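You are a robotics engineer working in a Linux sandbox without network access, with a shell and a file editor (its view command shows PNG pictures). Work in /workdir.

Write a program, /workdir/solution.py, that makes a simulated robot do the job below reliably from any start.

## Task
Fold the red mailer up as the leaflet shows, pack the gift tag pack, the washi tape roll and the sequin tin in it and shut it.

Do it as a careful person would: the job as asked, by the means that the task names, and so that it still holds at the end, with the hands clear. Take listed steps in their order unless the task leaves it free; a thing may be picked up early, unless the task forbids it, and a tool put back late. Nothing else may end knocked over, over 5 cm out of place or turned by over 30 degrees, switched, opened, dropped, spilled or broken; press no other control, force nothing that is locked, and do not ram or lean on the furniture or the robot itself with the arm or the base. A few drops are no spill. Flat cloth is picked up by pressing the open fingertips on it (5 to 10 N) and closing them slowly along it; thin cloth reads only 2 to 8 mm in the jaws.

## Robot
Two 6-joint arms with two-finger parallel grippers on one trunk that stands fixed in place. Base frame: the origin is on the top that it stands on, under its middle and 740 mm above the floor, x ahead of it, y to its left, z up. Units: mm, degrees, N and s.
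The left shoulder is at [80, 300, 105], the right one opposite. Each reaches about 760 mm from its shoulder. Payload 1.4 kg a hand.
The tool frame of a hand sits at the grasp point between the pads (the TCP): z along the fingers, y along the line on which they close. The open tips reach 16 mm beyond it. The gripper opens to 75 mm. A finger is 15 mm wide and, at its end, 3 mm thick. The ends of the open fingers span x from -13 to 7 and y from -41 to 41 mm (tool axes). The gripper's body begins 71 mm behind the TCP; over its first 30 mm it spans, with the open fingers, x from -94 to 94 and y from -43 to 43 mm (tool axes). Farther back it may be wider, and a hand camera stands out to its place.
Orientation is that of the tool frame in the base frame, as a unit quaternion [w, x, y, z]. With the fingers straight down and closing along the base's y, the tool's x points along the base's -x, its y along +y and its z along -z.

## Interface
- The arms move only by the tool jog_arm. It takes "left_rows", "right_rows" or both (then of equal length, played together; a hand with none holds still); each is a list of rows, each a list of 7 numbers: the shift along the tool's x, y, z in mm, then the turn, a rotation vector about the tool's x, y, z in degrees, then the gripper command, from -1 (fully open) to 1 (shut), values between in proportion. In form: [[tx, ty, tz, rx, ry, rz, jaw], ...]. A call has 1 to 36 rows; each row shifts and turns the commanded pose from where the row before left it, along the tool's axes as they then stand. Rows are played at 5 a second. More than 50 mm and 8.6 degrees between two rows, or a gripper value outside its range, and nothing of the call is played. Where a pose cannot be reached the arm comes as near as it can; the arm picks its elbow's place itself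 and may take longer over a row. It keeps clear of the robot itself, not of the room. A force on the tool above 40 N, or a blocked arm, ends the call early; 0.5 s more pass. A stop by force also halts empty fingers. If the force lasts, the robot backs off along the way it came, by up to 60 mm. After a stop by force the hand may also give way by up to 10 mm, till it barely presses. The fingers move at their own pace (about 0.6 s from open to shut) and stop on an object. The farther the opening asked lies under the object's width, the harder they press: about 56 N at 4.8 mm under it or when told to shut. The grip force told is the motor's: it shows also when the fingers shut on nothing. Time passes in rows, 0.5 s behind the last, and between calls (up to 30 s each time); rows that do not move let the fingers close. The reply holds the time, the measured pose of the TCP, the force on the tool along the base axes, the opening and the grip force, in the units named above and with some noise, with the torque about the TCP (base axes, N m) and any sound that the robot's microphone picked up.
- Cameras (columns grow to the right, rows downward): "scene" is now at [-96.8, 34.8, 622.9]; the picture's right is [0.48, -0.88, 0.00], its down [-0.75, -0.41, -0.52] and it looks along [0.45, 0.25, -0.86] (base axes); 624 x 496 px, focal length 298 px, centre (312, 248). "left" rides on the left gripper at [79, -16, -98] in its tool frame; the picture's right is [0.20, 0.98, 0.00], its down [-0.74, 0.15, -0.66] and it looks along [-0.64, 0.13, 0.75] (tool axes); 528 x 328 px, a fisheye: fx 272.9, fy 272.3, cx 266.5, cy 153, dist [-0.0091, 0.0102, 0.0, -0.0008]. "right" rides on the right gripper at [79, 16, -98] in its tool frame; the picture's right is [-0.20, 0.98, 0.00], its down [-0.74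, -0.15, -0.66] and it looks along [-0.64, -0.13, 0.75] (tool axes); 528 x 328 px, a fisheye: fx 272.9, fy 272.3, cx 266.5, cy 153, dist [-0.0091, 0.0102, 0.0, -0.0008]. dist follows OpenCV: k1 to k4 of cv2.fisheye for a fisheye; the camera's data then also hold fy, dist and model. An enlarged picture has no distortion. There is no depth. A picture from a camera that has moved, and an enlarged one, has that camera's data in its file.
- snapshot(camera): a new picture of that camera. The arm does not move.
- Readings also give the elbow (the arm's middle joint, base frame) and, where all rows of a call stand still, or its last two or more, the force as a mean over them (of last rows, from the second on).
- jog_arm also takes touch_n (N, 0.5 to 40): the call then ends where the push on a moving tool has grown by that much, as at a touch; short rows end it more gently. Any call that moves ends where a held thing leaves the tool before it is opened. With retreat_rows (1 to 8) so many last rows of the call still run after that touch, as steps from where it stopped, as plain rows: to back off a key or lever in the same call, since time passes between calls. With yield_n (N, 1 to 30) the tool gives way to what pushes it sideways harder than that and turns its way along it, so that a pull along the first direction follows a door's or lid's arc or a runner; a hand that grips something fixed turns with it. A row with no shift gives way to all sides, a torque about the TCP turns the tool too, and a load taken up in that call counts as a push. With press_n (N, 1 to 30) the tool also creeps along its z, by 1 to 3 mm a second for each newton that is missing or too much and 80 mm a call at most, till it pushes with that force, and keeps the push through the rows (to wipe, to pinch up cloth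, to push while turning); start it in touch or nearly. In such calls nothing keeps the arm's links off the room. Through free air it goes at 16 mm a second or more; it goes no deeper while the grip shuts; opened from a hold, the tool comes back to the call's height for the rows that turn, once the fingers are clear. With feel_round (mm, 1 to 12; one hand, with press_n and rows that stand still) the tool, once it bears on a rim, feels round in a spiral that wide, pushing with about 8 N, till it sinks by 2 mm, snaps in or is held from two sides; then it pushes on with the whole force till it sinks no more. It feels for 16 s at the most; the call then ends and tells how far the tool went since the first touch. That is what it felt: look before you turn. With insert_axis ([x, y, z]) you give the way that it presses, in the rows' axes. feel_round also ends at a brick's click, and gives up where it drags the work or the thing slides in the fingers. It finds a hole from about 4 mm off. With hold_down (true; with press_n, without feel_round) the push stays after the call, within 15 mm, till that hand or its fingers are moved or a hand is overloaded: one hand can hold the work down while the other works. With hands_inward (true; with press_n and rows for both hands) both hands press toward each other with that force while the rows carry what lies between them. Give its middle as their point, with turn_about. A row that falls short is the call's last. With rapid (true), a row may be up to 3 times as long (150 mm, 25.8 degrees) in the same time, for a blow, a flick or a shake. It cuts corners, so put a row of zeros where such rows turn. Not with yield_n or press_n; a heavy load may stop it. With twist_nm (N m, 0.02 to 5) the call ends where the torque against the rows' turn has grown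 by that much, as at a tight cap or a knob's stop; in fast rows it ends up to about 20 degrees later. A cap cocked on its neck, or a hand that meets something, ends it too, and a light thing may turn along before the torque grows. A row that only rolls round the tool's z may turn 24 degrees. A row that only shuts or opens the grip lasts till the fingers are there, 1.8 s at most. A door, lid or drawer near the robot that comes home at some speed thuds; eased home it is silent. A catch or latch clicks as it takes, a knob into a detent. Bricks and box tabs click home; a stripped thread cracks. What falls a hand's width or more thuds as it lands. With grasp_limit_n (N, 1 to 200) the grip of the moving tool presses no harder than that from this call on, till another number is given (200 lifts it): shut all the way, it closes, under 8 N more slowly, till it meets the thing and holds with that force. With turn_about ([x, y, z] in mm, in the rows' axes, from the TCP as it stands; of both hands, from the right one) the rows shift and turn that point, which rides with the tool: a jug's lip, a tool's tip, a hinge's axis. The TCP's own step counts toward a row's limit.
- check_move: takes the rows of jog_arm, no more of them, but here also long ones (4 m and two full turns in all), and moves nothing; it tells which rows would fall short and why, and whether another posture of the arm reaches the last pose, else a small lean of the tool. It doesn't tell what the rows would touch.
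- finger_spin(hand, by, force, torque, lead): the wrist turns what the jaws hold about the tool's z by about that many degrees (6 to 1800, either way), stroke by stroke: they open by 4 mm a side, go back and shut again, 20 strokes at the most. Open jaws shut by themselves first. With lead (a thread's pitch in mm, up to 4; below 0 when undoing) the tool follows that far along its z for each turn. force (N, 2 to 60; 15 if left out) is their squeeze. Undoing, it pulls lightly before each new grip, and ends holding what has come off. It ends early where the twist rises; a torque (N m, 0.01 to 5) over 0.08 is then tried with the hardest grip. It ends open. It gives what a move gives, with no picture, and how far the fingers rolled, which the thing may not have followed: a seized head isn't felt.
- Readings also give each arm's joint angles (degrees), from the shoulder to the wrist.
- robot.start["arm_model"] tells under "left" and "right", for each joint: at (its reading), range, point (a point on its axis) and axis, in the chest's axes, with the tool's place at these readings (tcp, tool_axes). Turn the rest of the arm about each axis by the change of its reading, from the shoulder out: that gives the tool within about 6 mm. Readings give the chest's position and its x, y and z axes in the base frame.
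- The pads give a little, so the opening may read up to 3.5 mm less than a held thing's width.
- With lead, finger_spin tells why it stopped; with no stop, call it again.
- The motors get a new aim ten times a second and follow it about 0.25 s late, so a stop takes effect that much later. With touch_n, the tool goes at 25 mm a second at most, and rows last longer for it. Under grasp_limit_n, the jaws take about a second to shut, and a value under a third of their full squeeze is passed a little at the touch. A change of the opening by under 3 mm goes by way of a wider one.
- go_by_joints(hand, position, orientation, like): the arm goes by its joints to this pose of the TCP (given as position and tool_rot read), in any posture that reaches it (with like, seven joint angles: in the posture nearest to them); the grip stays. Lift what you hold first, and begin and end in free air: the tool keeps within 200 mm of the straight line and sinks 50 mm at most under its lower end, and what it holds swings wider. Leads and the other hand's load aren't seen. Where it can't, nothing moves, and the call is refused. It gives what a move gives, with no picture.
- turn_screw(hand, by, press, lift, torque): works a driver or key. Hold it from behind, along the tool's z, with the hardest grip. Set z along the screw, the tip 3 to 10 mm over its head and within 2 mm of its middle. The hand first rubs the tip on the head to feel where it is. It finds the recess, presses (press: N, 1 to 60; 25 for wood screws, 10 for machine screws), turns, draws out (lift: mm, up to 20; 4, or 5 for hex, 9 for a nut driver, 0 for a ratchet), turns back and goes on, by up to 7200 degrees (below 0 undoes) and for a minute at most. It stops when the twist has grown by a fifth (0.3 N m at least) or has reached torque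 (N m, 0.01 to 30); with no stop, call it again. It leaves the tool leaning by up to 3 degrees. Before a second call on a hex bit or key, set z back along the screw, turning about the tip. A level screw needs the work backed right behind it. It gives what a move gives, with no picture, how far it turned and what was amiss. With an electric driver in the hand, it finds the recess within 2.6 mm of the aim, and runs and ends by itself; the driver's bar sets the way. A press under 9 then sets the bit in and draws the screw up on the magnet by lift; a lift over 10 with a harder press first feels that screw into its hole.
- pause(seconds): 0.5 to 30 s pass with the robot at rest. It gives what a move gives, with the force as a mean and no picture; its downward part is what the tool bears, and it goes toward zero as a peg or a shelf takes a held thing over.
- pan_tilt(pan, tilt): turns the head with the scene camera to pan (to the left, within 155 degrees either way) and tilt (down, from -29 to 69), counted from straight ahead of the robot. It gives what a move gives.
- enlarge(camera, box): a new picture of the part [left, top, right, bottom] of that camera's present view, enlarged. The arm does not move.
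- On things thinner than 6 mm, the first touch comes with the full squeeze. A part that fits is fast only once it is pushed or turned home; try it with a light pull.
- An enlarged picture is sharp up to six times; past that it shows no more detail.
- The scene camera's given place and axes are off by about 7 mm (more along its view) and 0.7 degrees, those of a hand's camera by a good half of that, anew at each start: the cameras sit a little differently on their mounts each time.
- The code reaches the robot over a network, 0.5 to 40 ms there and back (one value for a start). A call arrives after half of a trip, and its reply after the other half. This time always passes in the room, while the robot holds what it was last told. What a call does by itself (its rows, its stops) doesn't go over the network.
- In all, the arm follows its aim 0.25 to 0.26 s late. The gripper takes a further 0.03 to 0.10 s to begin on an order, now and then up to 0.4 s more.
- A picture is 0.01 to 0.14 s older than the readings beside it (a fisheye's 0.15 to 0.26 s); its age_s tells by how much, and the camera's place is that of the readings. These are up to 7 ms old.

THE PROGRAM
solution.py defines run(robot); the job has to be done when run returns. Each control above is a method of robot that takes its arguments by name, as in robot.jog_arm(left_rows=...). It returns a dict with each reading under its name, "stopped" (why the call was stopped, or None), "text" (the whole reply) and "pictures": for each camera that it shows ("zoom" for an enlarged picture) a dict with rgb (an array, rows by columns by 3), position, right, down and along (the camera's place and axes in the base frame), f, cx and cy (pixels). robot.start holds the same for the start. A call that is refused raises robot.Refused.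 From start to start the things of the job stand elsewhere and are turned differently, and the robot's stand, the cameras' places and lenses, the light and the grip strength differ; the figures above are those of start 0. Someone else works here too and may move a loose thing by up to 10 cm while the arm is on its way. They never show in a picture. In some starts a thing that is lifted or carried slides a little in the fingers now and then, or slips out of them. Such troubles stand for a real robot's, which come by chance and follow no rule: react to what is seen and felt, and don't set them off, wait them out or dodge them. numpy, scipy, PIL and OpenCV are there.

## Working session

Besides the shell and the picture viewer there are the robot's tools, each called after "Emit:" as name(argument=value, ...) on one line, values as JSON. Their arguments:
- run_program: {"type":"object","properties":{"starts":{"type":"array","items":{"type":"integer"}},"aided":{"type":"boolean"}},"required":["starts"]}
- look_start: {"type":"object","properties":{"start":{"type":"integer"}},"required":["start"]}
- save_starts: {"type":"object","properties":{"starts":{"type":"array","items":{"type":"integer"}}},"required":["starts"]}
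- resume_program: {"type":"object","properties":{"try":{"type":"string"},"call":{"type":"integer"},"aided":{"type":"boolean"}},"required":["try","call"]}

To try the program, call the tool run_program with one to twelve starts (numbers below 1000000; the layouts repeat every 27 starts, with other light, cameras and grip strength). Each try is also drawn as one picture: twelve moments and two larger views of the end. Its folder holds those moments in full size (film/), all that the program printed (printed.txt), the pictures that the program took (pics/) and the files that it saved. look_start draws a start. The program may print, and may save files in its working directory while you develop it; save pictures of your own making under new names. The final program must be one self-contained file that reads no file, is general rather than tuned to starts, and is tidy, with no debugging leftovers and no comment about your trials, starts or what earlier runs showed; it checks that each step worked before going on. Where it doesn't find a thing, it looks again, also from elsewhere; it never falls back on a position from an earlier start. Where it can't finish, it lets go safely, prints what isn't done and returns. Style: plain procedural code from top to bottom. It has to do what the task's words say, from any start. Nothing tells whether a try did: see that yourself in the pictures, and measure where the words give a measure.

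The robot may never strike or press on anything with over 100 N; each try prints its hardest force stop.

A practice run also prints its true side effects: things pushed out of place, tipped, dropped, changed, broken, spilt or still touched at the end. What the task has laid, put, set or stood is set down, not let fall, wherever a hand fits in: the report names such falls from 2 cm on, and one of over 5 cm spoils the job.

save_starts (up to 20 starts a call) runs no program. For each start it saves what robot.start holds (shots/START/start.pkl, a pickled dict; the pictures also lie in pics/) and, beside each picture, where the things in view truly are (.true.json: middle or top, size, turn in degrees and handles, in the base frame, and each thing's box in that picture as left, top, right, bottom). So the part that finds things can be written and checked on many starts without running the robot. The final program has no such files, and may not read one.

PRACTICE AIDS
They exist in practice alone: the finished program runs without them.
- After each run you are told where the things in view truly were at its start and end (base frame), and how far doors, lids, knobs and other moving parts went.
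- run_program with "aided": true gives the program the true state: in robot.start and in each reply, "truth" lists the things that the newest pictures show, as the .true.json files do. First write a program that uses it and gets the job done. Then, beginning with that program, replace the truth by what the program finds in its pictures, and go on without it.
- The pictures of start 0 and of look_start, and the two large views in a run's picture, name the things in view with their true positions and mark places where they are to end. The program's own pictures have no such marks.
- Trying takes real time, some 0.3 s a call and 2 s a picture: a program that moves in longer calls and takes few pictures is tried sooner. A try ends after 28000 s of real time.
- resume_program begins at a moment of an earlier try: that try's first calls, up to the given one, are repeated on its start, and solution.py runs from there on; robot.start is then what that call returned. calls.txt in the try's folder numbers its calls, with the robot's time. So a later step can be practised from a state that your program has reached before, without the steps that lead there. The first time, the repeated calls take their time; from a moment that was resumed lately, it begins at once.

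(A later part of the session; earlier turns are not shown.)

```bash
cd /workdir; cat my/ops.py | head -380
```

```text
def jaw_for(gap):
    return 1 - gap / 37.5


def home(hand):
    p = np.array([290., SIDE[hand] * 300, 120])
    return pose_at(hand, p, leaning(hand, p, 15))


def axes(box):
    B = turn(UP, box['yaw'])
    return B[:, 0], B[:, 1]


def nearest_first(p):
    return sorted(BASE, key=lambda hand: np.linalg.norm(p - BASE[hand]))


def near_end(box, hand, x):
    return x * np.sign(axes(box)[0] @ (BASE[hand] - inside(box, 0, 0, 0)))


def pinching(hand):
    return 1 < S['last'][hand + '_width'] < 6 or DRY


def back_off(hand, by=70):
    P, R = S['cmd'][hand]
    move(hand, [(P - by * R[:, 2], R)])


def reach(hand, p, R, jaw, by=70, tip=TIP):
    swing(hand, *pose_at(hand, p - by * R[:, 2], R, tip=tip), jaw=jaw)


def pad_of(R, facing, gap):
    return TIP - np.sign(R[:, 1] @ facing) * np.array([0, gap / 2, 0])


def slide(box, goal):
    d = inside(goal, 0, 0, 0) - inside(box, 0, 0, 0)
    d *= min(1.7, 190 / np.linalg.norm(d))

    def merit(choice):
        hand, p, R = choice
        return min(3, *(leeway(hand, *pose_at(hand, q, R)) for q in (p + 50 * UP, p + d + 40 * UP)))

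    spots = [(hand, inside(box, 0, y, 3)) for hand in nearest_first(inside(box, 0, 0, 0)) for y in (0, 95)]
    hand, p, R = max(((hand, p, leaning(hand, p + d / 2, tilt)) for hand, p in spots for tilt in (0, 8, 15)), key=merit)
    reach(hand, p + 20 * UP, R, 1, 30)
    p = land(hand, p, R)
    st(hand, 'touch')
    move(hand, [pose_at(hand, p + d * k, R, -4 * UP + 4 * unit(d)) for k in (0, 0.5, 1)], step=12)
    st(hand, 'slid')
    S['held', hand] = p, R
    unpress(hand, 50)


def land(hand, p, R, tip=TIP):
    p = p * [1, 1, 0]
    move(hand, [pose_at(hand, p + 14 * UP, R, None, tip)])
    settle(hand, tries=1)
    move(hand, [pose_at(hand, p - 6 * UP, R, None, tip)], step=5)
    return p + tip_of(hand, tip)[2] * UP


def flap_edge(box, flap, x):
    _, _, d, outline = PANELS[flap]
    return inside(box, x, d[1] * (outline @ d).max(), 0), -turn(UP, box['yaw']) @ d


def flip_grasp(hand, box, flap, x, deg, leans=(0, 6, -6, 12, -12, 18, -18)):
    edge, inward = flap_edge(box, flap, x)
    across, options = cross(UP, inward), []
    for aside in leans:
        for s in (1, -1):
            R = turn(inward, aside) @ frame(-UP, s * across)
            poses = [pose_at(hand, edge + 74 * inward + h * UP, turn(across, a) @ R, None, pad_of(R, -inward, 74)) for a, h in [(-7, 33), (-7, 3), (deg / 2, 43), (deg, 3)]]
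            ease = min(leeway(hand, *pose) for pose in poses)
            options.append((min(ease, 4) - abs(aside) / 100 + min(ik(hand, *pose)[1] for pose in poses) / 1000, R))
    return max(options, key=lambda option: option[0])


def flip(hand, box, flap, x, deg, dip):
    edge, inward = flap_edge(box, flap, x)
    tipped = lambda a, R: turn(cross(UP, inward), a) @ R
    ease, R = flip_grasp(hand, box, flap, x, deg); say('flip ease', hand, ease, R[:, 2])
    pusher, anchor = pad_of(R, inward, 74), pad_of(R, -inward, 74)
    swing(hand, *pose_at(hand, edge - 9 * inward + 35 * UP, tipped(-7, R), None, pusher), jaw=jaw_for(74))
    p = land(hand, edge - 9 * inward, tipped(-7, R), pusher)
    move(hand, [pose_at(hand, p + k * inward, tipped(-7, R), -3 * UP + 1.5 * inward, pusher) for k in (0, 18)], step=5)
    st(hand, 'abut', pusher); expect(0, 'abut')
    p = tip_of(hand, pusher) + 74 * inward + 3 * UP
    at = lambda a, n: pose_at(hand, p, tipped(a, R), 2 * inward - n * UP, anchor)
    move(hand, [at(-dip, 6), at(-dip, 16)], step=6)
    st(hand, 'anchored', anchor); st(hand, '', pusher)
    r = grip(hand, 1, 6, grasp_limit_n=12)
    gap = r[hand + '_width']
    p, anchor = p - (74 - gap) / 2 * inward, pad_of(R, -inward, gap)
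    st(hand, 'squeezed', anchor); say(r[hand + '_finger_force'])
    try:
        for group in np.array_split(np.linspace(-2, deg, 24), 4):
            if S['last'][hand + '_width'] < 53 and not DRY:
                break
            move(hand, [at(a, 20) for a in group])
            st(hand, 'flip', anchor); expect(0, 'flip', **{flap: group[-1] + 4})
        else:
            wait(2)
            move(hand, [at(0.45 * deg, 20)], step=10)
    except Setback:
        pass
    R = measured(hand)[1]
    move(hand, [pose_at(hand, tip_of(hand, anchor) + 2 * UP, R, None, anchor)] * 3, jaw=-1, grasp_limit_n=200)
    anchor = pad_of(R, -inward, 75)
    move(hand, [pose_at(hand, p + 14 * UP, R, None, anchor), pose_at(hand, p + 45 * UP, R, None, anchor)], step=12)
    st(hand, 'flipped', anchor); expect(0, 'flipped', **{flap: deg / 2})


def pinch_front(hand, box, x, R):
    angle = np.radians(box['front'])
    edge_y, edge_z = -61.5 - 64 * np.cos(angle), 1.5 + 64 * np.sin(angle)
    depth = min(26, edge_z - 7)
    p = inside(box, x, max(edge_y + 27, -88), edge_z - depth)
    reach(hand, p, R, -1, depth + 25)
    move(hand, [pose_at(hand, p + 12 * UP, R)])
    settle(hand, tries=1)
    move(hand, [pose_at(hand, p, R)], step=10)
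    st(hand, 'astride'); expect(0, 'astride')
    grip(hand, 1, 5, grasp_limit_n=16)
    st(hand, 'closing')
    move(hand, [pose_at(hand, inside(box, x, -68, 66 - depth), R)], step=5)
    grip(hand, 1, 3, grasp_limit_n=200)
    st(hand, 'gripped'); expect(0, 'gripped', front=88)


def carried(box, route, P, R):
    P, R = (P - inside(box, 0, 0, 0)) @ turn(UP, box['yaw']), turn(UP, -box['yaw']) @ R
    return [(inside(stop, *P), turn(UP, stop['yaw']) @ R) for stop in route]


def carry_grasp(hand, box, route):
    ex, ey = axes(box)
    options = []
    for aside in (0, 10, -10, 20, -20):
        for s in (1, -1):
            R = turn(ey, aside) @ frame(-UP, s * ex)
            paths = [carried(box, route, *pose_at(hand, inside(box, near_end(box, hand, 24), y, z), R)) for y, z in [(-64, 45), (-90, 75)]]
            ease = np.minimum.accumulate([min(leeway(hand, *a), leeway(hand, *b)) for a, b in zip(*paths)])
            count = max(2, (ease > 0).sum())
            options.append((10 * count + min(ease[count - 1], 6) - abs(aside) / 100 + min(ik(hand, *pose)[1] for pose in paths[0]) / 1000, hand, R, route[:count]))
    return max(options, key=lambda option: option[0])


def carry(hand, box, R, route):
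    ey = axes(box)[1]
    pinch_front(hand, box, near_end(box, hand, 24), R)
    p = tip_of(hand)
    p = p + (-64 - (p - inside(box, 0, 0, 0)) @ ey) * ey + 4 * UP
    poses = carried(box, route, *pose_at(hand, p, R))
    move(hand, [(P - k * axes(stop)[1], Q) for (P, Q), stop, k in zip(poses, route, np.linspace(0, 10, len(route)))], step=20)
    settle(hand, tries=1)
    shift(hand, -4 * UP)
    st(hand, 'carried'); expect(0, 'carried', **route[-1])
    P, R = S['cmd'][hand]
    move(hand, [(P - 18 * axes(route[-1])[1], R)] * 3, jaw=-1)
    back_off(hand, 40)
    st(hand, 'left'); expect(0, 'left', front=44)


def hold_wall(box, hand, goal):
    ex, ey = axes(box)
    m = -SIDE[hand]
    y = -61.5 - 32 * np.cos(np.radians(box['front']))
    p = on(box, 'floor', 35 * m, y, 22)
    R = tool(hand, p, lean(-m * ex, 32), ey)
    reach(hand, p, R, -1, 70)
    move(hand, [pose_at(hand, p, R)], step=15)
    settle(hand, tries=1)
    st(hand, 'astride'); expect(0, 'astride')
    R = turn(ex, 7) @ R
    move(hand, [pose_at(hand, p + (-64 - y) * 0.6 * ey + 4 * UP, R)] * 2, jaw=0)
    grip(hand, 1, 3, grasp_limit_n=16)
    grip(hand, 1, 2, grasp_limit_n=200)
    z = tip_of(hand)[2]
    p, R = on(goal, 'floor', 35 * m, -64.5, z), turn(UP, goal['yaw'] - box['yaw']) @ R
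    move(hand, [pose_at(hand, p + 6 * UP, R)], step=15)
    settle(hand, tries=1)
    move(hand, [pose_at(hand, p, R), pose_at(hand, p, R, -14 * UP)], step=10)
    S['held', hand] = p, R
    st(hand, 'held'); expect(0, 'held', front=83, **goal)


def fold_ear(box, hand, wall):
    ex, ey = axes(box)
    m, d = -SIDE[hand], PANELS[wall][2][1]
    ear = (wall + ' ear', m)
    spot = lambda a, r, off=0: on({**box, ear: a}, ear, m * (95 + r), d * 88, -off)
    R = frame(lean(-m * ex, 56), -ey) if d > 0 else tool(hand, spot(0, 40), lean(-m * ex, 54), ey)
    swung = lambda a: turn(UP, -m * (d > 0) * np.clip((a - 30) / 2.2, 0, 42)) @ R
    start = box.get(ear, 0)
    reach(hand, spot(start, 46, 16), R, 1, 60)
    move(hand, [pose_at(hand, spot(start, 46, 16), R)])
    settle(hand, tries=1)
    st(hand, 'by'); expect(0, 'by')
    for group in [(20, 45), (70, 95), (120, 148)]:
        move(hand, [pose_at(hand, spot(a, 42), swung(a), 3 * unit(spot(a, 42, -1) - spot(a, 42))) for a in group], step=8)
        st(hand, 'ear'); expect(0, 'ear', **{wall[0] + 'e_' + 'pm'[m < 0]: group[-1]})
    wait(5); st(hand, '5s')
    move(hand, [pose_at(hand, spot(a, r), swung(a)) for a, r in [(130, 46), (95, 50), (60, 60)]], step=15)
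    back_off(hand, 50)
    st(hand, 'free'); expect(0, 'free', **{wall[0] + 'e_' + 'pm'[m < 0]: 88})


def square_back(box, hand, seconds):
    ex, ey = axes(box)
    m = -SIDE[hand]
    R = frame(lean(-m * ex, 60), -ey)
    at = lambda x, y, z, F=None: pose_at(hand, on(box, 'floor', m * x, y, z), R, F)
    swing(hand, *at(135, 105, 55), jaw=1)
    move(hand, [at(80, 105, 36)], step=15)
    st(hand, 'behind'); expect(0, 'behind')
    move(hand, [at(80, 68, 40, -2 * ey), at(80, 66, 40, -5 * ey)], step=8)
    wait(seconds); st(hand, 'square'); expect(0, 'square', back=90)
    move(hand, [at(80, 66, 40), at(85, 88, 40), at(150, 88, 50)], step=8)
    st(hand, 'free'); expect(0, 'free', back=85)


def sideways(box, hand, tilt, forward=0):
    ex, ey = axes(box)
    return turn(ex, forward) @ frame(lean(SIDE[hand] * ex, tilt), -ey)


def upright_front(box, hand):
    ex, ey = axes(box)
    p, R = S['held', hand]
    p, R = S['held', hand] = p + 3 * ey, turn(ex, -8) @ R
    move(hand, [pose_at(hand, p, R), pose_at(hand, p, R, -14 * UP)], step=8)
    st(hand, 'upright'); expect(0, 'upright', front=90)


def roll_side(box, hand):
    holder, m = OTHER[hand], -SIDE[hand]
    held, square = S['held', holder]
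    pivot, Q = inside(box, -98 * m, 0, 0), turn(axes(box)[1], -9 * m)
    below = lambda x: pose_at(hand, inside(box, x * m, 0, 14), sideways(box, hand, 56))
    reach(hand, inside(box, 250 * m, 0, 14), sideways(box, hand, 56), 1, 30)
    move(holder, [pose_at(holder, held, square), pose_at(holder, pivot + Q @ (held - pivot) + 3 * UP, Q @ square)], step=8)
    move(hand, [below(250)])
    settle(hand, tries=1)
    st(hand, 'tilted')
    move(hand, [below(208)], step=10)
    st(hand, 'under'); expect(0, 'under')
    upright_front(box, holder)

    def at(o, t, i, tilt, forward, newtons, tip=TIP):
        shape = {**box, ('outer', m): o, ('top', m): t, ('inner', m): i}
        return pose_at(hand, on(shape, ('inner', m), 208 * m, -5, 0), sideways(box, hand, tilt, forward), newtons * fold(shape)['inner', m][0][:, 2], tip)

    for shapes in [[(20, 3, 5, 56, 0, 1), (40, 5, 10, 52, 0, 1)], [(62, 8, 12, 45, 5, 2), (82, 12, 18, 35, 12, 2)], [(85, 25, 30, 20, 20, 3), (85, 40, 45, 5, 25, 4)]]:
        move(hand, [at(*s) for s in shapes], step=8)
        o, t, i = shapes[-1][:3]
        st(hand, 'roll'); expect(0, 'roll', **{k + '_' + 'pm'[m < 0]: v for k, v in dict(outer=o, top=t, inner=i).items()})
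    for newtons in (7, 0):
        if abs((tip_of(hand) - inside(box, 0, 0, 0)) @ axes(box)[0]) < 85:
            break
        if not newtons:
            raise Setback('the side wall does not roll over')
        move(hand, [at(82, 12, 18, 35, 12, 2), at(85, 25, 30, 20, 20, newtons), at(85, 40, 45, 5, 25, newtons)], step=8); st(hand, 'again')
    for gap in (20, 40, 58):
        move(hand, [at(85, 40, 45, 0, 25, 4, pad_of(sideways(box, hand, 0, 25), m * axes(box)[0], gap))] * 2, jaw=jaw_for(gap))
    st(hand, 'open'); expect(0, 'open')


def catch_side(box, hand):
    m = -SIDE[hand]
    out, start = m * axes(box)[0], box['outer', m]
    upright_front(box, OTHER[hand])

    def at(angle, off, newtons=0):
        R = sideways(box, hand, np.clip(98 - angle, 0, 58), np.clip(angle - 55, 0, 25))
        p = on({**box, ('outer', m): angle}, ('outer', m), 148 * m, -5, 0)
        return pose_at(hand, p + off * out, R, -newtons * out, pad_of(R, -out, 72))

    swing(hand, *at(start, 60), jaw=jaw_for(72))
    move(hand, [at(start, 20)], step=15)
    settle(hand, tries=1)
    st(hand, 'by'); expect(0, 'by')
    for angle in np.linspace(start, 88, 4)[1:]:
        move(hand, [at(angle, 0, 2)], step=8)
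        st(hand, 'catch'); expect(0, 'catch', **{'outer_' + 'pm'[m < 0]: angle})


def comb_side(box, hand):
    m, R = -SIDE[hand], sideways(box, hand, 0, 25)
    for z, gap in [(55, 58), (40, 50), (30, 40), (24, 32)]:
        move(hand, [pose_at(hand, inside(box, 104 * m, -5, z), R, -3 * UP, pad_of(R, -m * axes(box)[0], gap))], step=5, jaw=jaw_for(gap))
        st(hand, 'comb'); expect(0, 'comb')


def lock_side(box, hand):
    at = lambda z: pose_at(hand, inside(box, -94 * SIDE[hand], -5, z), sideways(box, hand, 0, 25))
    clicks = S['clicks']
    for newtons in (6, 3, 12):
        move(hand, [at(24)], step=6)
        for _ in range(7):
            squeezed = grip(hand, 1, 3, grasp_limit_n=200)[hand + '_width']; st(hand, 'squeeze')
            if squeezed <= 11.5:
                break
            grip(hand, 1, 3, grasp_limit_n=5)
        if squeezed < 6 and not DRY:
            break
        grip(hand, 1, 3, grasp_limit_n=newtons)
        move(hand, [at(0)], step=3); st(hand, 'drag')
        grip(hand, jaw_for(14)); st(hand, 'eased')
        if DRY or S['clicks'] > clicks:
            break
        move(hand, [at(36)], step=8)
    expect(0, 'pinch', **{k + '_' + 'pm'[SIDE[hand] > 0]: 90 for k in ('outer', 'top', 'inner')})
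    grip(hand, jaw_for(36 if S['clicks'] > clicks else 70), grasp_limit_n=200)
    back_off(hand, 90)
    st(hand, 'done')


def unload(hand):
    R = S.pop(('held', hand), measured(hand))[1]
    move(hand, [pose_at(hand, tip_of(hand), R)], step=15)


def set_down(hand):
    if S.pop(('load', hand), False) and S['last'][hand + '_width'] > 12:
        shift(hand, -tip_of(hand)[2] * UP, step=5, touch_n=8)


def part_fingers(hand):
    width = S['last'][hand + '_width']
    if width > 0.8 or DRY:
        grip(hand, jaw_for(np.clip(width + 12, 40, 75)), grasp_limit_n=200); expect(0, 'parted', **({'front': 50} if abs(S['box'].get(('inner', 1), 0)) < 45 and S['box'].get('front', 0) > 70 else {}))


def let_go(hand):
    unload(hand)
    part_fingers(hand)
    leave(hand)


def leave(hand):
    p, R = tip_of(hand), S['cmd'][hand][1]
    p[2] = max(p[2], 105)
    away = [pose_at(hand, p + [0, 40 * SIDE[hand], 0], R), pose_at(hand, p + [-20, 170 * SIDE[hand], 0], R)]
    first, *rest = [spaced(hand, *pose) for pose in dense(S['cmd'][hand], away, 30)]
    move(hand, [first, *takewhile(lambda pose: ik(hand, *pose)[1] > -3, rest)], step=44)
    swing(hand, *home(hand))


def pin_floor(box, hand):
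    ey = axes(box)[1]
    p = inside(box, 10 * SIDE[hand], -15, 3)
    R = tool(hand, p, lean(ey, 43), ey)
    reach(hand, p + 12 * UP, R, 1, 80)
    press(hand, p, R, 18, 4 * ey)
    st(hand, 'hold'); expect(0, 'hold')


def over_crease(box, hand, r, angle):
    return on({**box, 'back': angle}, 'back', 15 * SIDE[hand], 61.5 + r, 0)


def facing_crease(box, hand, tilt):
    ey = axes(box)[1]
    return frame(lean(-ey, tilt), tool(hand, over_crease(box, hand, 260, 5), lean(-ey, 55), UP)[:, 0])


def lift_lid(box, hand):
    pad = pad_of(facing_crease(box, hand, 55), UP, 40)
    below = lambda r, z, tilt: pose_at(hand, over_crease(box, hand, r, 0) + z * UP, facing_crease(box, hand, tilt), None, pad)
    swing(hand, *below(258, 40, 58), jaw=jaw_for(40))
    level = np.clip(58 * np.sin(np.radians(box['tuck'])) - 4, 9, 16)
    move(hand, [below(258, level, 60)])
```

```bash
cd /workdir; cat my/ops.py | tail -n +381
```

```text
    settle(hand, tries=1)
    st(hand, 'level', pad)
    move(hand, [below(222, level + 2, 62)], step=8)
    st(hand, 'under', pad); expect(0, 'under', lid=8)

    def at(back, lid, tuck):
        p = on({**box, 'back': back, 'lid': lid, 'tuck': tuck}, 'tuck', 15 * SIDE[hand], 280)
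        return pose_at(hand, p, facing_crease(box, hand, 90 - back - lid - tuck))

    move(hand, [at(4, 8, 14)], step=12)
    grip(hand, 1, 3)
    st(hand, 'pinched'); expect(0, 'pinched', back=5, lid=15, tuck=6)
    for back, lid, tuck in [(25, 12, 0), (50, 10, -5), (75, 8, -22)]:
        move(hand, [at(back - short, lid, tuck) for short in (14, 7, 0)], step=20)
        st(hand, 'arc'); expect(0, 'arc', back=back, lid=lid, tuck=tuck)
    move(hand, [at(60, 10, -12), at(48, 10, -5), at(35, 10, 0)], step=20)
    grip(hand, jaw_for(30), 2)
    back_off(hand, 45)
    st(hand, 'off'); expect(0, 'off', back=38, lid=8, tuck=0)


def crease_back(box, hand):
    def at(r, angle, tilt, aside=0, newtons=0):
        R = turn(UP, SIDE[hand] * aside) @ facing_crease(box, hand, tilt)
        return pose_at(hand, over_crease(box, hand, r, angle), R, newtons * fold({**box, 'back': angle})['back'][0][:, 2])

    move(hand, [at(280, 20, 62, 5), at(265, 12, 66, 10), at(215, 13, 70, 15)], step=25, jaw=1)
    st(hand, 'low'); expect(0, 'low', back=25, lid=0)
    move(hand, [at(205, 35, 78, 20), at(195, 54, 80, 20)], step=20)
    st(hand, 'lifted'); expect(0, 'lifted', back=54)
    move(hand, [at(140, 54, 80, 20), at(90, 52, 76, 18), at(54, 50, 70, 12)], step=15)
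    st(hand, 'down'); expect(0, 'down', back=52)
    for angle, tilt, newtons in [(70, 64, 5), (90, 60, 5), (115, 55, 6), (135, 48, 7), (147, 42, 9), (159, 37, 14)]:
        move(hand, [at(48, angle, tilt, 0, newtons)], step=8)
        st(hand, 'over'); expect(0, 'over', back=angle, lid=5)
    wait(8); st(hand, 'dwell')
    move(hand, [at(52, 115, 52), at(55, 85, 58), at(75, 55, 60), at(140, 30, 55)], step=15)
    st(hand, 'free'); expect(0, 'free', back=80)


def inside(box, x, y, z):
    return on(box, 'floor', x, y, z)


def finger_room(p, R, other):
    at, yaw = S['seen'][other]
    fingers = np.array([p + side * R[:, 1] + along * unit(R[:, 0] * [-1, -1, 0]) for side in (40, -40) for along in (-20, -6, 8)])
    offset = abs((fingers - at) @ turn(UP, yaw or 0))[:, :2]
    return np.linalg.norm(offset, axis=1).min() - 25 if yaw is None else np.linalg.norm(np.maximum(offset - [40, 25], 0), axis=1).min()


def grasp_for(hand, p, yaw, tilt):
    out, mailer = unit((p - BASE[hand]) * [1, 1, 0]), rim_points(S['box'])
    ways = [turn(UP, a) @ out for a in range(-90, 91, 15)] if yaw is None else [turn(UP, yaw + a)[:, 0] for a in (0, 180)]

    def merit(R):
        P = pose_at(hand, p, R)[0]
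        gaps = [finger_room(p, R, other) - 8 for other in S['seen'] if yaw is None]
        for Q in (P, P - 85 * R[:, 2]):
            gaps += [room(hand, Q, R), (cdist(Q + HULL[hand] @ R.T, mailer).min() - 25) / 3]
        return min(6, *gaps) + 2 * R[:, 2] @ out

    return max((frame(lean(d, t), -d) for d in ways for t in (tilt, tilt - 10, tilt - 20)), key=merit)


def hover(hand, name, p, yaw, tilt):
    for _ in range(4):
        reach(hand, p, grasp_for(hand, p, yaw, tilt), -1, 85)
        wait(0.5)
        view, before = snap(hand), p
        S['seen'].update(items_around(view, p))
        keep('hover', hand, view, name=name)
        if name not in S['seen']:
            break
        p, yaw = S['seen'].pop(name)
        R = grasp_for(hand, p, yaw, tilt)
        if np.linalg.norm(p - before) < 15 and R[:, 0] @ S['cmd'][hand][1][:, 0] > 0.9:
            return p, R, yaw
    raise Setback(f'the {name} is not under the hand')


def holding(hand):
    width = S['last'][hand + '_width']
    if not 38 < width < 58 and not DRY:
        raise Setback('nothing in the fingers')
    return width


def pick(hand, p, R):
    move(hand, [pose_at(hand, p + 22 * UP, R)])
    settle(hand, tries=1)
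    move(hand, [pose_at(hand, p - 4 * UP, R)], step=7)
    say('down', tip_of(hand), force(hand))
    if tip_of(hand)[2] > p[2] + 11:
        raise Setback('a finger came down on something')
    move(hand, [pose_at(hand, np.r_[p[:2], tip_of(hand)[2] + 3], R)])
    grip(hand, 1, 5, grasp_limit_n=20)
    say('gripped', tip_of(hand), S['last'][hand + '_width'])
    holding(hand)
    S['load', hand] = True
    move(hand, [pose_at(hand, p + 32 * UP, R)], step=15)


def placing(box, hand, x, y, z, tilt):
    ey = axes(box)[1]
    return pose_at(hand, inside(box, -SIDE[hand] * x, y, z), frame(lean(ey, tilt), -ey))


def place(box, hand, x, y, tilt):
    at = lambda x, y, z, more=0: placing(box, hand, x, y, z, tilt + more)
    over = min(y, 0) - 25
    swing(hand, *at(190, over, 42))
    holding(hand); expect(0, 'beside')
    move(hand, [at(175, over, 95), at(x, over, 95)])
    expect(0, 'above')
    move(hand, [at(x, y - 5, 75, 4)])
    settle(hand, tries=1)
    holding(hand); expect(0, 'above')
    move(hand, [at(x, y, 28)], step=15)
    settle(hand, tries=1); st(hand, 'low')
    move(hand, [at(x, y, 6)], step=6)
    y, tilt = y + 14, tilt + 5
    move(hand, [at(x, y, 4)] * 2, step=4)
    st(hand, 'down')
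    del S['load', hand]
    grip(hand, jaw_for(S['last'][hand + '_width'] + 12 if S['last'][hand + '_width'] > 38 else 60), grasp_limit_n=200)
    expect(0, 'open')
    move(hand, [at(x, y, 30), at(x, y - 3, 52)], step=10)


def set_aside(box, hand, name):
    spots = [inside(box, -SIDE[hand] * x, y, 3) for x, y in [(215, 20), (160, 20), (165, -60)]]
    p = max(spots, key=lambda p: min([110, 70 + obstacle_gap(p[None]), *(np.linalg.norm(p - at) for at, _ in S['seen'].values())]))
    R = placing(box, hand, 0, 0, 0, 27)[1]
    swing(hand, *pose_at(hand, p + 40 * UP, R))
    holding(hand)
    move(hand, [pose_at(hand, p - 2 * UP, R)], step=7)
    del S['load', hand]
    grip(hand, -1, grasp_limit_n=200)
    move(hand, [pose_at(hand, p + 50 * UP, R)])
    S['seen'][name] = p, None


def nudge(box, hand, y, tilt):
    at = lambda x, z: placing(box, hand, x, y, z, tilt)
    move(hand, [at(-20, 50)], step=10, jaw=1)
    settle(hand, tries=1)
    move(hand, [at(-20, 15)], step=8)
    st(hand, 'before'); expect(0, 'before')
    move(hand, [at(19, 15)], step=6)
    settle(hand, tries=1)
    st(hand, 'nudged'); expect(0, 'nudged')
    move(hand, [at(8, 16), at(8, 52)], step=10)


def withdraw(box, hand):
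    P, R = S['cmd'][hand]
    ex, ey = axes(box)
    P = P + 25 * UP - 8 * ey
    out = P + 25 * UP - (20 + max(0, (P - inside(box, 0, 0, 0)) @ ey)) * ey
    move(hand, [(P, R), (out, R), (out - SIDE[hand] * 190 * ex, R)])


def hold_box(box, hand, goal):
    ex, ey = axes(box)
    m = -SIDE[hand]
    p = inside(box, 45 * m, -63, 42)
    R = tool(hand, p, lean(-m * ex, 32), ey)
    swing(hand, *pose_at(hand, inside(box, 220 * m, -85, 105), R), jaw=jaw_for(50))
    move(hand, [pose_at(hand, inside(box, 80 * m, -68, 100), R)])
    move(hand, [pose_at(hand, p, R)], step=15)
    settle(hand, tries=1)
    grip(hand, 1, grasp_limit_n=200)
    S['held', hand] = p, R
    bring(box, hand, goal)


def bring(box, hand, goal):
    p, R = inside(goal, -45 * SIDE[hand], -63, 42), turn(UP, goal['yaw'] - box['yaw']) @ S['held', hand][1]
    move(hand, [pose_at(hand, p + 2 * UP, R)], step=15)
    settle(hand, tries=1)
    move(hand, [pose_at(hand, p, R, -8 * UP)] * 2, step=10)
    S['held', hand] = p, R
    st(hand, 'held'); expect(0, 'held', **goal)


def wing_spot(box, hand, angle, r, off=0):
    m = -SIDE[hand]
    return on({**box, ('wing', m): angle}, ('wing', m), m * (87 + r), 192, -off)


def bend_wings(box):
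    ex = axes(box)[0]
    now = {h: box.get(('wing', -SIDE[h]), 0) for h in BASE}

    def at(hand, angle, r=30):
        R = turn(UP, SIDE[hand] * angle) @ frame(lean(SIDE[hand] * ex, 55), -UP)
        return pose_at(hand, wing_spot(box, hand, angle, r, -1.5), R)

    play({h: joint_path(h, *at(h, now[h], 100)) for h in BASE}, dict.fromkeys(BASE, jaw_for(56)))
    both(lambda h: at(h, now[h]), step=20)
    settle_both()
    st('left', 'astride'); expect(0, 'astride')
    both(*[S['cmd'].get] * 4, jaw=1, grasp_limit_n=25)
    st('left', 'pinched'); st('right', '')
    for goal in (dict(left=122, right=35), dict(left=56, right=122), dict(left=58, right=58)):
        both(*[lambda h, t=t: at(h, now[h] + t * (goal[h] - now[h])) for t in np.linspace(0, 1, 11)[1:]], step=15)
        now = goal
        st('left', 'bent'); st('right', ''); expect(0, 'bent', wing_m=now['left'], wing_p=now['right'])
    both(*[S['cmd'].get] * 2, jaw=jaw_for(40), grasp_limit_n=200)
    both(lambda h: at(h, now[h], 85), lambda h: at(h, 20, 125))
    st('left', 'free'); expect(0, 'free')


def crease_wings(box):
    ex, ey = axes(box)
    R = {h: frame(lean(SIDE[h] * ex, 72), -UP) for h in BASE}
    start = {h: box.get(('wing', -SIDE[h]), 0) for h in BASE}

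    def at(hand, angle, r, gap, newtons=0, off=0):
        return pose_at(hand, wing_spot(box, hand, angle, r) - off * SIDE[hand] * ex, R[hand], newtons * SIDE[hand] * ex, pad_of(R[hand], ey, gap))

    tips = lambda tag, gap: [st(h, tag, pad_of(R[h], ey, gap)) for h in BASE]
    play({h: joint_path(h, *at(h, start[h], 38, 62, 0, 45)) for h in BASE}, dict.fromkeys(BASE, jaw_for(62)))
    both(lambda h: at(h, start[h], 38, 62, 0, 16), step=15)
    settle_both()
    tips('by', 62); expect(0, 'by')
    for angles in [(75, 90), (100, 112)]:
        both(*[lambda h, a=a: at(h, a, 38, 62, 3) for a in angles], step=6)
        tips('pushed', 62); expect(0, 'pushed', wing_m=angles[-1], wing_p=angles[-1])
    for angle, gap in [(130, 42), (146, 30), (162, 18)]:
        both(*[lambda h: at(h, angle, 41, gap, 3)] * 3, step=6, jaw=jaw_for(gap), grasp_limit_n=14)
        tips('over', gap); expect(0, 'over', wing_m=angle, wing_p=angle)
    wait(4); tips('4s', gap)
    for angle, r, gap in [(150, 40, 24), (136, 38, 31), (118, 34, 35)]:
        both(*[lambda h: at(h, angle, r, gap)] * 2, step=6, jaw=jaw_for(gap), grasp_limit_n=200)
        tips('easing', gap)
    both(lambda h: at(h, 90, 30, gap), lambda h: at(h, 90, 30, gap, 0, 14), step=5)
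    tips('eased', gap)
    both(lambda h: at(h, 90, 30, gap, 0, 70), step=20)
    tips('free', gap); expect(0, 'free', wing_m=92, wing_p=92)


def fold_tuck(box, hand):
    m = -SIDE[hand]
    ex, ey = axes(box)
    p = on(box, 'tuck', 55 * m, 278)
    R = frame(lean(-m * ex, 66), -UP)

    def at(lid, tuck, F=None):
        shape = {**box, 'lid': lid, 'tuck': tuck}
        return pose_at(hand, on(shape, 'tuck', 55 * m, 278), turn(ex, box['back'] + lid + tuck - 90) @ R, F)

    reach(hand, p, R, jaw_for(60), 60)
    move(hand, [pose_at(hand, p, R)], step=15)
    settle(hand, tries=1)
    grip(hand, 1)
    st(hand, 'pinched'); expect(0, 'pinched')
    for group in [[(-4, 15), (-8, 30), (-12, 50)], [(-16, 70), (-20, 90), (-22, 104)]]:
        move(hand, [at(*a) for a in group], step=10)
        st(hand, 'tuck'); expect(0, 'tuck', lid=group[-1][0], tuck=group[-1][1])
    wait(5); st(hand, '5s')
    move(hand, [at(-12, 80), at(0, 52)], step=12)
    grip(hand, jaw_for(40)); back_off(hand, 60)
    st(hand, 'free'); expect(0, 'free', lid=0, tuck=50)


def pointing(way, azimuth, tilt, roll):
    d = turn(UP, azimuth) @ way
    return frame(lean(d, tilt), turn(lean(d, tilt), roll) @ -d)


def back_stop(box, hand):
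    ex, ey = axes(box)
    m = -SIDE[hand]
    R = pointing(-m * ex, 35 * m, 63, 50 * m)
    at = lambda x, y, z, F=None: pose_at(hand, inside(box, m * x, y, z), R, F)
    swing(hand, *at(115, 105, 55), jaw=1)
    expect(0, 'beside')
    move(hand, [at(46, 84, 38)])
    settle(hand, tries=1)
    move(hand, [at(46, 63 + 38 * np.cos(np.radians(box['back'])), 38)], step=6)
    st(hand, 'behind'); expect(0, 'behind')


def shut(box, hand):
    s = SIDE[hand]
    ex, ey = axes(box)
    leant = lambda tilt, aside: turn(ex, tilt) @ frame(lean(s * ex, aside), -s * ex)

    x, y, _ = inside(box, 0, 38 * np.cos(np.radians(box['back'])), 0)
    square = {**box, 'x': x, 'y': y, 'back': 90}

    def astride(lid, tuck, tilt, aside, widest):
        shape, R = {**(box if lid < 8 else square), 'lid': lid, 'tuck': tuck}, leant(tilt, aside)
        p, n = on(shape, 'tuck', 40 * s, 283 if lid < 30 else 287 if tuck < 100 else 284, -2), fold(shape)['lid'][0][:, 2]
        gap = min(widest, (on(shape, 'lid', 0, 200, 0) - p) @ n / (turn(ex, tilt) @ ey @ n))
        return pose_at(hand, p, R, fold(shape)['tuck'][0][:, 2], pad_of(R, ey, widest if tuck < 100 else gap)), widest if tuck < 100 else gap

    def on_lid(lid, tilt, gap, newtons, off=0):
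        R = leant(tilt, 10)
        return pose_at(hand, on({**square, 'lid': lid}, 'lid', 35 * s, 208, -off), R, -newtons * UP, pad_of(R, -ey, gap))

    ajar = box.get('lid', 0)
    (P, R), gap = astride(ajar, box['tuck'], 12, np.clip(42 - 0.4 * ajar, 24, 42), 60)
    swing(hand, P + 25 * UP - 125 * s * ex, R, jaw=jaw_for(gap))
    move(hand, [(P + 25 * UP, R), (P + 12 * UP, R)])
    settle(hand, tries=1)
    st(hand, 'over'); expect(0, 'over')
    for lid, tuck, *hold in [(10, 66, 10, 38, 60), (24, 70, 8, 32, 60), (38, 72, 10, 26, 60), (38, 95, 10, 24, 52), (38, 122, 10, 22, 60),
                             (50, 124, 21, 14, 60), (61, 124, 30, 10, 60)]:
        if lid < min(ajar, 38):
            continue
        pose, gap = astride(max(lid, ajar), tuck, *hold)
        move(hand, [pose, pose], step=5, jaw=jaw_for(gap))
        if lid in (24, 50):
            settle(hand, tries=1)
        st(hand, 'lower', pad_of(pose[1], ey, gap)); expect(0, 'lower', back=90, lid=max(lid, ajar), tuck=tuck)
        if tuck == 72 and measured(hand)[0][2] > pose[0][2] + 14:
            raise Setback('the finger missed the tuck flap')
    for lid, tilt, gap in [(70, 30, 40), (74, 12, 43), (79, 0, 57), (84, -4, 72)]:
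        move(hand, [on_lid(lid, tilt, gap, 3)] * 2, step=5, jaw=jaw_for(gap))
        st(hand, 'enter', pad_of(R, -ey, gap)); expect(0, 'enter', lid=lid, tuck=98)
    move(hand, [on_lid(91, -4, gap, 10)], step=5)
    st(hand, 'shut', pad_of(R, -ey, gap)); expect(0, 'shut', lid=90, tuck=90)
    wait(2)
    move(hand, [on_lid(90, -4, gap, 0), on_lid(90, 0, gap, 0, 35)], step=10)
    st(hand, 'off')


def press_home(box, hand):
    ex, ey = axes(box)
    R = turn(ex, 35) @ frame(lean(SIDE[hand] * ex, 10), -SIDE[hand] * ex)
    at = lambda y, z, F=None: pose_at(hand, inside(box, 40 * SIDE[hand], y, z), R, F)
    swing(hand, *at(-92, 105), jaw=1)
    move(hand, [at(-92, 48)], step=20)
    settle(hand, tries=1)
    move(hand, [at(-65, 48)], step=6)
    stop = S['cmd'][OTHER[hand]]
    play({hand: [at(-63, 48, n * ey) for n in (2, 4, 6, 6)], OTHER[hand]: [pose_at(OTHER[hand], *stop, -n * ey, 0 * TIP) for n in (1, 2, 4, 4)]})
    st(hand, 'squared'); expect(0, 'squared')
    play({hand: dense(S['cmd'][hand], [at(-68, 48), at(-88, 48), at(-88, 95)], 15), OTHER[hand]: [stop]})
    press(hand, inside(box, 30 * SIDE[hand], -40, 70), R, 10)
    st(hand, 'pressed'); expect(0, 'pressed')
    unpress(hand, 55)
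```

```bash
cd /workdir; cat my/main2.py
```

```text
BENCH = dict(x=275, y=0, yaw=270)
ITEMS = {'gift tag pack': (20, -2, 30), 'washi tape roll': (-11, 24, 40), 'sequin tin': (-35, -22, 18)}
LID_STATES = dict(lid=90, tuck=90, back=90), dict(lid=50, tuck=65), dict(lid=20, tuck=55)
POSTURES = {'back': ([(13, 338, 103, -7, 152, -91), (11, 301, 56, -17, 142, -97), (12, 334, 45, -13, 146, -95), (10, 274, 70, -19, 137, -99)],
                     [(-11, -80, 84, 0, 167, 66), (-11, -25, 26, 0, 167, 66), (-24, -90, 90, 0, 180, 0)]),
            'wall': ([(-262, -1, 22, -93, 93, -50), (-287, -1, 39, -93, 93, -50), (-93, 104, 44, -91, 91, -52), (-203, 82, 67, -93, 93, -50),
                      (-202, -82, 69, 0, 126, 0), (-149, -59, 36, 0, 126, 0), (-154, -82, 34, 0, 126, 0)], [(66, -85, 70, 173, 0, -50)])}
DIPS = 0, -1.5, 1.5
TABLE = (-120, -750), (600, 750)


def attempts(what, count=3):
    yield from range(count)
    raise Unfinished(what)


def tried(step, *args):
    try:
        step(*args)
        return True
    except Setback as setback:
        print('setback:', setback); say('SETBACK', step.__name__, setback)
        clear_hands()
        return False


def go_home(*hands):
    play({h: joint_path(h, *home(h)) for h in hands or BASE})
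    for hand in hands or BASE:
        settle(hand, 25, 2)


def clear_hands():
    for hand in sorted(BASE, key=lambda h: ('held', h) in S):
        if np.linalg.norm(S['cmd'][hand][0] - home(hand)[0]) > 25:
            for step in (unload, set_down, part_fingers, back_off, leave):
                with suppress(Setback):
                    step(hand)


def look(*outcomes):
    before = S['box']
    priors = [{**before, **outcome} for outcome in (*outcomes, {})]
    spread = dict(x=8, y=8, yaw=3, **{wall: 3 for wall in ('front', 'back') if before.get(wall, 0) > 10})
    if any(('held', hand) in S for hand in BASE):
        spread.pop('front', None)
    spread.update({k: np.clip(abs(v - before.get(k, 0)) / 3, 6, 15) for outcome in outcomes for k, v in outcome.items()})
    for wide in (0, 1):
        view = close_up(np.vstack([rim_points(prior) for prior in priors]), 25 + 25 * wide)
        box = best_fit(view, priors, spread)
        if misfit(view, box) < 700:
            break
        spin = (priors[0]['yaw'] - before['yaw'] + 180) % 360 - 180
        on_the_way = lambda t: dict(yaw=before['yaw'] + t * spin, **{k: before[k] + t * (priors[0][k] - before[k]) for k in 'xy'})
        priors = [box] + [{**prior, **on_the_way(t)} for prior in (priors[0], before) for t in (0, 0.33, 0.67, 1)]
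        spread = {**{k: 2 * v for k, v in spread.items()}, 'x': 35, 'y': 35, 'yaw': 15}
    S['box'] = {**box, 'yaw': (box['yaw'] + 30) % 360 - 30}
    looked(view, S['box'], misfit(view, box), wide)
    return S['box']


def look_across(hand, *outcomes):
    box, way = S['box'], SIDE[hand] * turn(UP, 20 * SIDE[hand]) @ axes(S['box'])[0]
    swing(hand, *pose_at(hand, inside(box, 0, 10, 150) - 200 * way, frame(lean(way, 43), -way)), jaw=-1)
    wait(0.5)
    view = snap(hand)
    S['box'] = best_fit(view, [{**box, **outcome} for outcome in (*outcomes, {})], dict(x=3, y=3, yaw=1.5, back=3, lid=10, tuck=10))
    looked(view, S['box'], 0, 0, hand)
    return 181 - angle('back') - angle('lid')


def angle(panel):
    return S['box'].get(panel, 0)


def ease_at(box, task, hand):
    B, mirror = turn(UP, box['yaw']), np.array([SIDE[hand], 1, 1])
    poses = [(h, np.array(posture)) for h, postures in zip((hand, OTHER[hand]), POSTURES[task]) for posture in postures]
    return min(leeway(h, [box['x'], box['y'], 0] + B @ (mirror * p[:3]), B @ (mirror[:, None] * rotation(p[3:]) * mirror[[1, 0, 2]])) for h, p in poses)


def roomy(wanted, ease=lambda box: 0, turns=0):
    placed = lambda d: {k: wanted[k] + v for k, v in zip(('x', 'y', 'yaw'), d)}
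    least, best = np.inf, np.zeros(3)
    for step, counts in [(20, (6, 8, turns)), (6, (2, 2, min(turns, 2)))]:
        offsets = best + step * np.array([*product(*(range(-n, n + 1) for n in counts))]) / [1, 1, 4]
        for detour, d in sorted(((0.04 * np.linalg.norm(d * [1, 1, 4]), d) for d in offsets), key=lambda pair: pair[0]):
            cost = detour + (0.7 * max(0, 12 - obstacle_gap(rim_points({**S['box'], **placed(d)}))) if detour < least else 0)
            cost += 3 * max(0, -ease(placed(d))) if cost < least else 0
            if cost < least:
                least, best = cost, d
            if cost < 4 and not detour:
                return {**placed(d), 'cost': cost}
    say('ROOMY', show(wanted), best, '%.0f' % least)
    return {**placed(best), 'cost': least}


def route_to(goal):
    box = S['box']
    way = dict(x=goal['x'] - box['x'], y=goal['y'] - box['y'], yaw=(goal['yaw'] - box['yaw'] + 180) % 360 - 180)
    stops = [{k: box[k] + t * way[k] for k in way} for t in np.linspace(0, 1, 11)]
    return [stops[0], *map(roomy, stops[1:-1]), stops[-1]]


def note_obstacles():
    S['leaflet'], S['board'] = locate_leaflet(head(15, 62)), locate_board(S['scene']); say('board', S['board'] and S['board'][::2])


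def front_flipper(box):
    options = [(hand, near_end(box, hand, x)) for hand in nearest_first(inside(box, 0, -125, 0)) for x in (30, -15)]
    return max(((min(2, flip_grasp(hand, box, 'front', x, 52, (0, 12, -12))[0]), hand, x) for hand, x in options), key=lambda option: option[0])


def flipping_ease(box):
    return min(front_flipper(box)[0] - 2, (box['x'] - 110) / 5)


def find_blank():
    for pan, tilt in [(15, 62), (-25, 62), (50, 60), (0, 45)]:
        score, box = locate_blank(head(pan, tilt))
        if score > 0.45:
            S['box'], quality = fit_edges(close_up(rim_points(box), 12), box, dict(x=30, y=30, yaw=15), (16, 10, 6, 3))
            say('blank', show(S['box']), '%.2f %.2f' % (score, quality), 'true', ts())
            return S['box']
    raise Unfinished('find the mailer')


def centre_blank():
    for _ in range(5):
        box = find_blank()
        middle = 175 + 60 * axes(box)[0][1]
        goal = roomy(dict(x=np.clip(box['x'] + 10, middle - 15, middle + 20), y=10, yaw=box['yaw']), flipping_ease)
        if lies_at(goal, 40):
            return
        tried(slide, box, goal); expect(0, 'slid', **goal)
        go_home()
    find_blank()


def calibrate():
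    for _ in attempts('match the cameras to the arms', 2):
        scene = close_up(rim_points(S['box']), 12)
        pictures = {hand: [] for hand in BASE}
        for hand, m in SIDE.items():
            for x, y, z, azimuth, tilt, roll in VIEWPOINTS:
                swing(hand, *pose_at(hand, [x, m * y, z], pointing(np.array([1., 0, 0]), m * azimuth, tilt, m * roll)), jaw=-1)
                wait(0.5)
                pictures[hand].append(snap(hand))
            go_home(hand)
        solved = solve_errors(S['box'], scene, pictures)
        if solved:
            break
        find_blank()
    S['box'], S['error'] = solved
    for hand in BASE:
        sync(hand)
    set_gauge(S['box']); say(S['error'])
    note_obstacles()


def raise_front():
    for attempt in attempts('raise the front wall', 9):
        if angle('front') > 17:
            return
        box = S['box']
        ease, hand, x = front_flipper(box)
        goal = roomy(box, flipping_ease) if ease < -1 and attempt < 3 else box
        if lies_at(goal, 8):
            tried(flip, hand, box, 'front', x, 52, 4 + DIPS[attempt % 3])
            go_home()
            look({'front': 35})
        else:
            tried(slide, box, goal); expect(0, 'slid', **goal)
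            go_home()
            look(pose_of(goal))


def pose_of(box):
    return {k: box[k] for k in ('x', 'y', 'yaw')}


def lies_at(goal, mm=25, degrees=12):
    box = S['box']
    return np.hypot(box['x'] - goal['x'], box['y'] - goal['y']) < mm and abs((box['yaw'] - goal['yaw'] + 180) % 360 - 180) < degrees


def best_carry(hand, goal):
    route = route_to(goal)
    return max((carry_grasp(h, S['box'], route) for h in (hand, OTHER[hand])), key=lambda option: min(option[0], 110))


def turn_blank(hand, goal):
    for _ in attempts('turn the blank', 5):
        if lies_at(goal, 28, 9):
            return
        raise_front()
        _, carrier, R, route = best_carry(hand, goal); say('carry', carrier, round(_, 1), show(route[-1]))
        if tried(carry, carrier, S['box'], R, route):
            leave(carrier)
        look({**pose_of(route[-1]), 'front': 42})


def raise_back(hand):
    for attempt in attempts('raise the back wall', 8):
        if angle('back') > 79:
            return
        if angle('back') < 15:
            tried(flip, hand, S['box'], 'tuck', 25 * SIDE[hand], 40, 5 + DIPS[attempt % 3])
            go_home()
            if look({'tuck': 15})['tuck'] < 3:
                continue
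        tried(bend_back, hand, OTHER[hand])
        S['box'].update(lid=0, tuck=0)
        look({'back': 86, 'lid': 0, ('back ear', 1): -10, ('back ear', -1): -10}, {'back': 35})


def bend_back(hand, holder):
    pin_floor(S['box'], holder)
    box = look()
    if angle('back') < 15:
        lift_lid(box, hand)
        box = look({'back': 30, 'lid': 4, 'tuck': 0})
    else:
        swing(hand, *pose_at(hand, over_crease(box, hand, 290, 25), facing_crease(box, hand, 60)), jaw=1)
    if angle('back') > 15:
        crease_back(box, hand)
    go_home(hand)
    unpress(holder, 15)
    back_off(holder, 80)
    go_home(holder)


def steady_front(hand):
    if ('held', hand) in S:
        return
    goal = pose_of(roomy(BENCH, lambda box: ease_at(box, 'wall', OTHER[hand]), 4))
    for _ in attempts('take hold of the front wall'):
        if tried(hold_wall, S['box'], hand, goal):
            S['box']['front'] = 83
            look(goal)
            if pinching(hand) and lies_at(goal):
                return
            let_go(hand)
        look({**goal, 'front': 45})


def turn_in_ear(hand, wall):
    ear = wall + ' ear', -SIDE[hand]
    for _ in attempts(f'fold a {wall} ear in'):
        if angle(ear) > 70:
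            S['box'][ear] = 90
            return
        steady_front(OTHER[hand])
        tried(fold_ear, S['box'], hand, wall)
        look({ear: 97} if wall == 'front' else {ear: 88, 'back': angle('back') - 8})


def build_side(hand):
    box = S['box']
    (roll_side if angle(('outer', -SIDE[hand])) < 15 else catch_side)(box, hand)
    comb_side(box, hand)
    lock_side(box, hand)
    leave(hand)
    let_go(OTHER[hand])


def erect_side(hand):
    side = [(name, -SIDE[hand]) for name in ('outer', 'top', 'inner')]
    for attempt in attempts('lock a side wall', 4):
        steady_front(OTHER[hand])
        if angle('back') < 86:
            tried(square_back, S['box'], hand, 30 if attempt else 5)
            look({'back': 86})
        steady_front(OTHER[hand])
        tried(build_side, hand)
        curled = dict(zip(side, (48, 42, 64)))
        look(dict(zip(side, (90, 90, 90)), front=85, back=88), {**curled, 'front': 55}, curled)
        if angle(side[0]) > 75:
            S['box'].update(zip(side, (90, 90, 90)))
            return


def spot_items(view):
    for name in S['to pack']:
        score, *place = locate_item(view, name, *TABLE)
        say('spot', name, '%.2f' % score, *place, true_item(name))
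        if score > 0.5:
            S['seen'][name] = place


def search(name):
    if name not in S['seen']:
        go_home()
        spot_items(snap('scene'))
        spot_items(close_up(rim_points(S['box']), 25))
    if name not in S['seen']:
        way = axes(S['box'])[0]
        swing('left', *pose_at('left', inside(S['box'], -35, -30, 115), frame(-UP, -way)), jaw=-1)
        wait(0.5)
        spot_items(snap('left'))
        leave('left')
    for x, y in [*S['spots'], (220, 470), (220, -470), (70, 580), (70, -580)]:
        hand = 'left' if y > 0 else 'right'
        out = np.array([x, y, 0]) - BASE[hand]
        p = BASE[hand] + unit(out) * np.clip(np.linalg.norm(out), 230, 340) + 150 * UP
        if name not in S['seen']:
            for roll in (90, -90):
                swing(hand, *pose_at(hand, p, leaning(hand, p, 5, roll)), jaw=-1)
                wait(0.5)
                spot_items(snap(hand))
            go_home(hand)
    return S['seen'].pop(name, None)


def in_box(p):
    return (abs((p - inside(S['box'], 0, 0, 0)) @ turn(UP, S['box']['yaw']))[:2] < [90, 60]).all()


def fetch(hand, name, p, yaw):
    x, y, tilt = ITEMS[name]
    p, R, yaw = hover(hand, name, p, yaw, min(tilt, 32))
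    for other in [other for other in S['seen'] if yaw is not None and finger_room(p, R, other) < 7]:
        pick(hand, *hover(hand, other, *S['seen'].pop(other), 30)[:2])
        set_aside(S['box'], hand, other)
        p, R, yaw = hover(hand, name, *S['seen'].pop(name, (p, yaw)), min(tilt, 32))
    pick(hand, p, R)
    box = look()
    place(box, hand, x, y, tilt)
    if yaw is not None:
        nudge(box, hand, y + 12, tilt + 3)
    withdraw(box, hand)


def pack(name):
    for _ in attempts(f'pack the {name}', 5):
        place = search(name)
        if place and in_box(place[0]):
            return
        if place and tried(fetch, S.setdefault('packer', 'left' if place[0][1] > 0 else 'right'), name, *place):
            look(); item_log(name)
            if not DRY: v = close_up(rim_points(S['box']), 25); c = inside(S['box'], 0, 0, 0); say('INBOX', name, locate_item(v, name, c[:2] - 100, c[:2] + 100, 19), true_item(name))
            return


def fold_wings():
    wings = [('wing', m) for m in (1, -1)]
    for _ in attempts('fold the lid wings', 4):
        if min(map(angle, wings)) < 42:
            tried(bend_wings, S['box'])
            look(dict.fromkeys(wings, 58))
        if min(map(angle, wings)) > 42:
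            tried(crease_wings, S['box'])
            go_home()
            look(dict.fromkeys(wings, 93))
        if min(map(angle, wings)) > 84:
            S['box'].update(dict.fromkeys(wings, 93))
            return


def bend_tuck():
    for goal in [dict(x=285, y=-15, yaw=270)]:
        hold_box(S['box'], 'right', goal)
        fold_tuck(look(goal), 'left')
    go_home('left')
    goal = dict(x=268, y=-10, yaw=252)
    bring(look({'tuck': 52, 'back': 85}), 'right', goal)
    let_go('right')


def lid_opening():
    look(*LID_STATES)
    return look_across('left', *LID_STATES)


def close_lid():
    back_stop(S['box'], 'right')
    look()
    opening = look_across('left')
    if opening > 16:
        shut(S['box'], 'left')
        go_home('left')
        opening = lid_opening()
    if opening <= 16:
        press_home(S['box'], 'left')
    go_home('left')
    back_off('right', 90)
    go_home('right')


def survey():
    S['seen'], S['to pack'] = {}, list(ITEMS)
    spot_items(prepare(S['robot'].start['pictures']['scene'], 'scene'))
    S['spots'] = [p[:2] for p, _ in S['seen'].values()]
    note_obstacles()
    go_home()
    centre_blank()
    calibrate()
    mark('calibrated')


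def sideways_spot(turner):
    return roomy(dict(x=272, y=97 * SIDE[turner], yaw=90 + 95 * SIDE[turner]), lambda box: ease_at(box, 'back', OTHER[turner]) - 2, 3)


def front_up():
    raise_front()
    spots = {hand: sideways_spot(hand) for hand in BASE}
    stops = {hand: len(best_carry(hand, spots[hand])[3]) for hand in BASE}; say('carry', stops)
    S['turner'] = hand = min(BASE, key=lambda h: spots[h]['cost'] - 3 * stops[h] + 10 * (SIDE[h] * axes(S['box'])[0][0] > 0))
    turn_blank(hand, spots[hand]); mark('sideways')


def back_up():
    hand = S['turner']
    raise_back(OTHER[hand])
    turn_blank(hand, roomy(dict(x=285, y=55 * SIDE[hand], yaw=90 + 138 * SIDE[hand])))
    turn_blank(hand, roomy(dict(x=280, y=0, yaw=270))); mark('benched')


def ears():
    for hand in BASE:
        if ('held', hand) in S:
            go_home(OTHER[hand])
            let_go(hand)
            look({'front': 50})
        turn_in_ear(hand, 'front')
        turn_in_ear(hand, 'back')
    mark('ears')


def side1(): erect_side('right'); mark('side1')
def side2(): erect_side('left'); mark('erected')


def packing():
    for name in ITEMS:
        pack(name)
        S['to pack'].remove(name)
    go_home(); mark('packed')


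def wings():
    fold_wings()
    for _ in attempts('fold the tuck flap'):
        tried(bend_tuck)
        if look(dict(x=268, y=-10, yaw=252, tuck=52))['tuck'] > 35:
            break
    mark('folded')


def close():
    for _ in attempts('shut the lid', 5):
        tried(close_lid)
        opening = lid_opening()
        go_home()
        if opening < 5:
            return


ALL = STAGES = 'survey front_up back_up ears side1 side2 packing wings close'


def job():
    for stage in (STAGES if STATE else ALL).split(): globals()[stage]()


def run(robot):
    begin(robot)
    try:
        job()
        print('done')
    except (Setback, Unfinished) as e:
        print('NOT DONE', e); say('NOT DONE', e)
        clear_hands()
    finally:
        dump()
```

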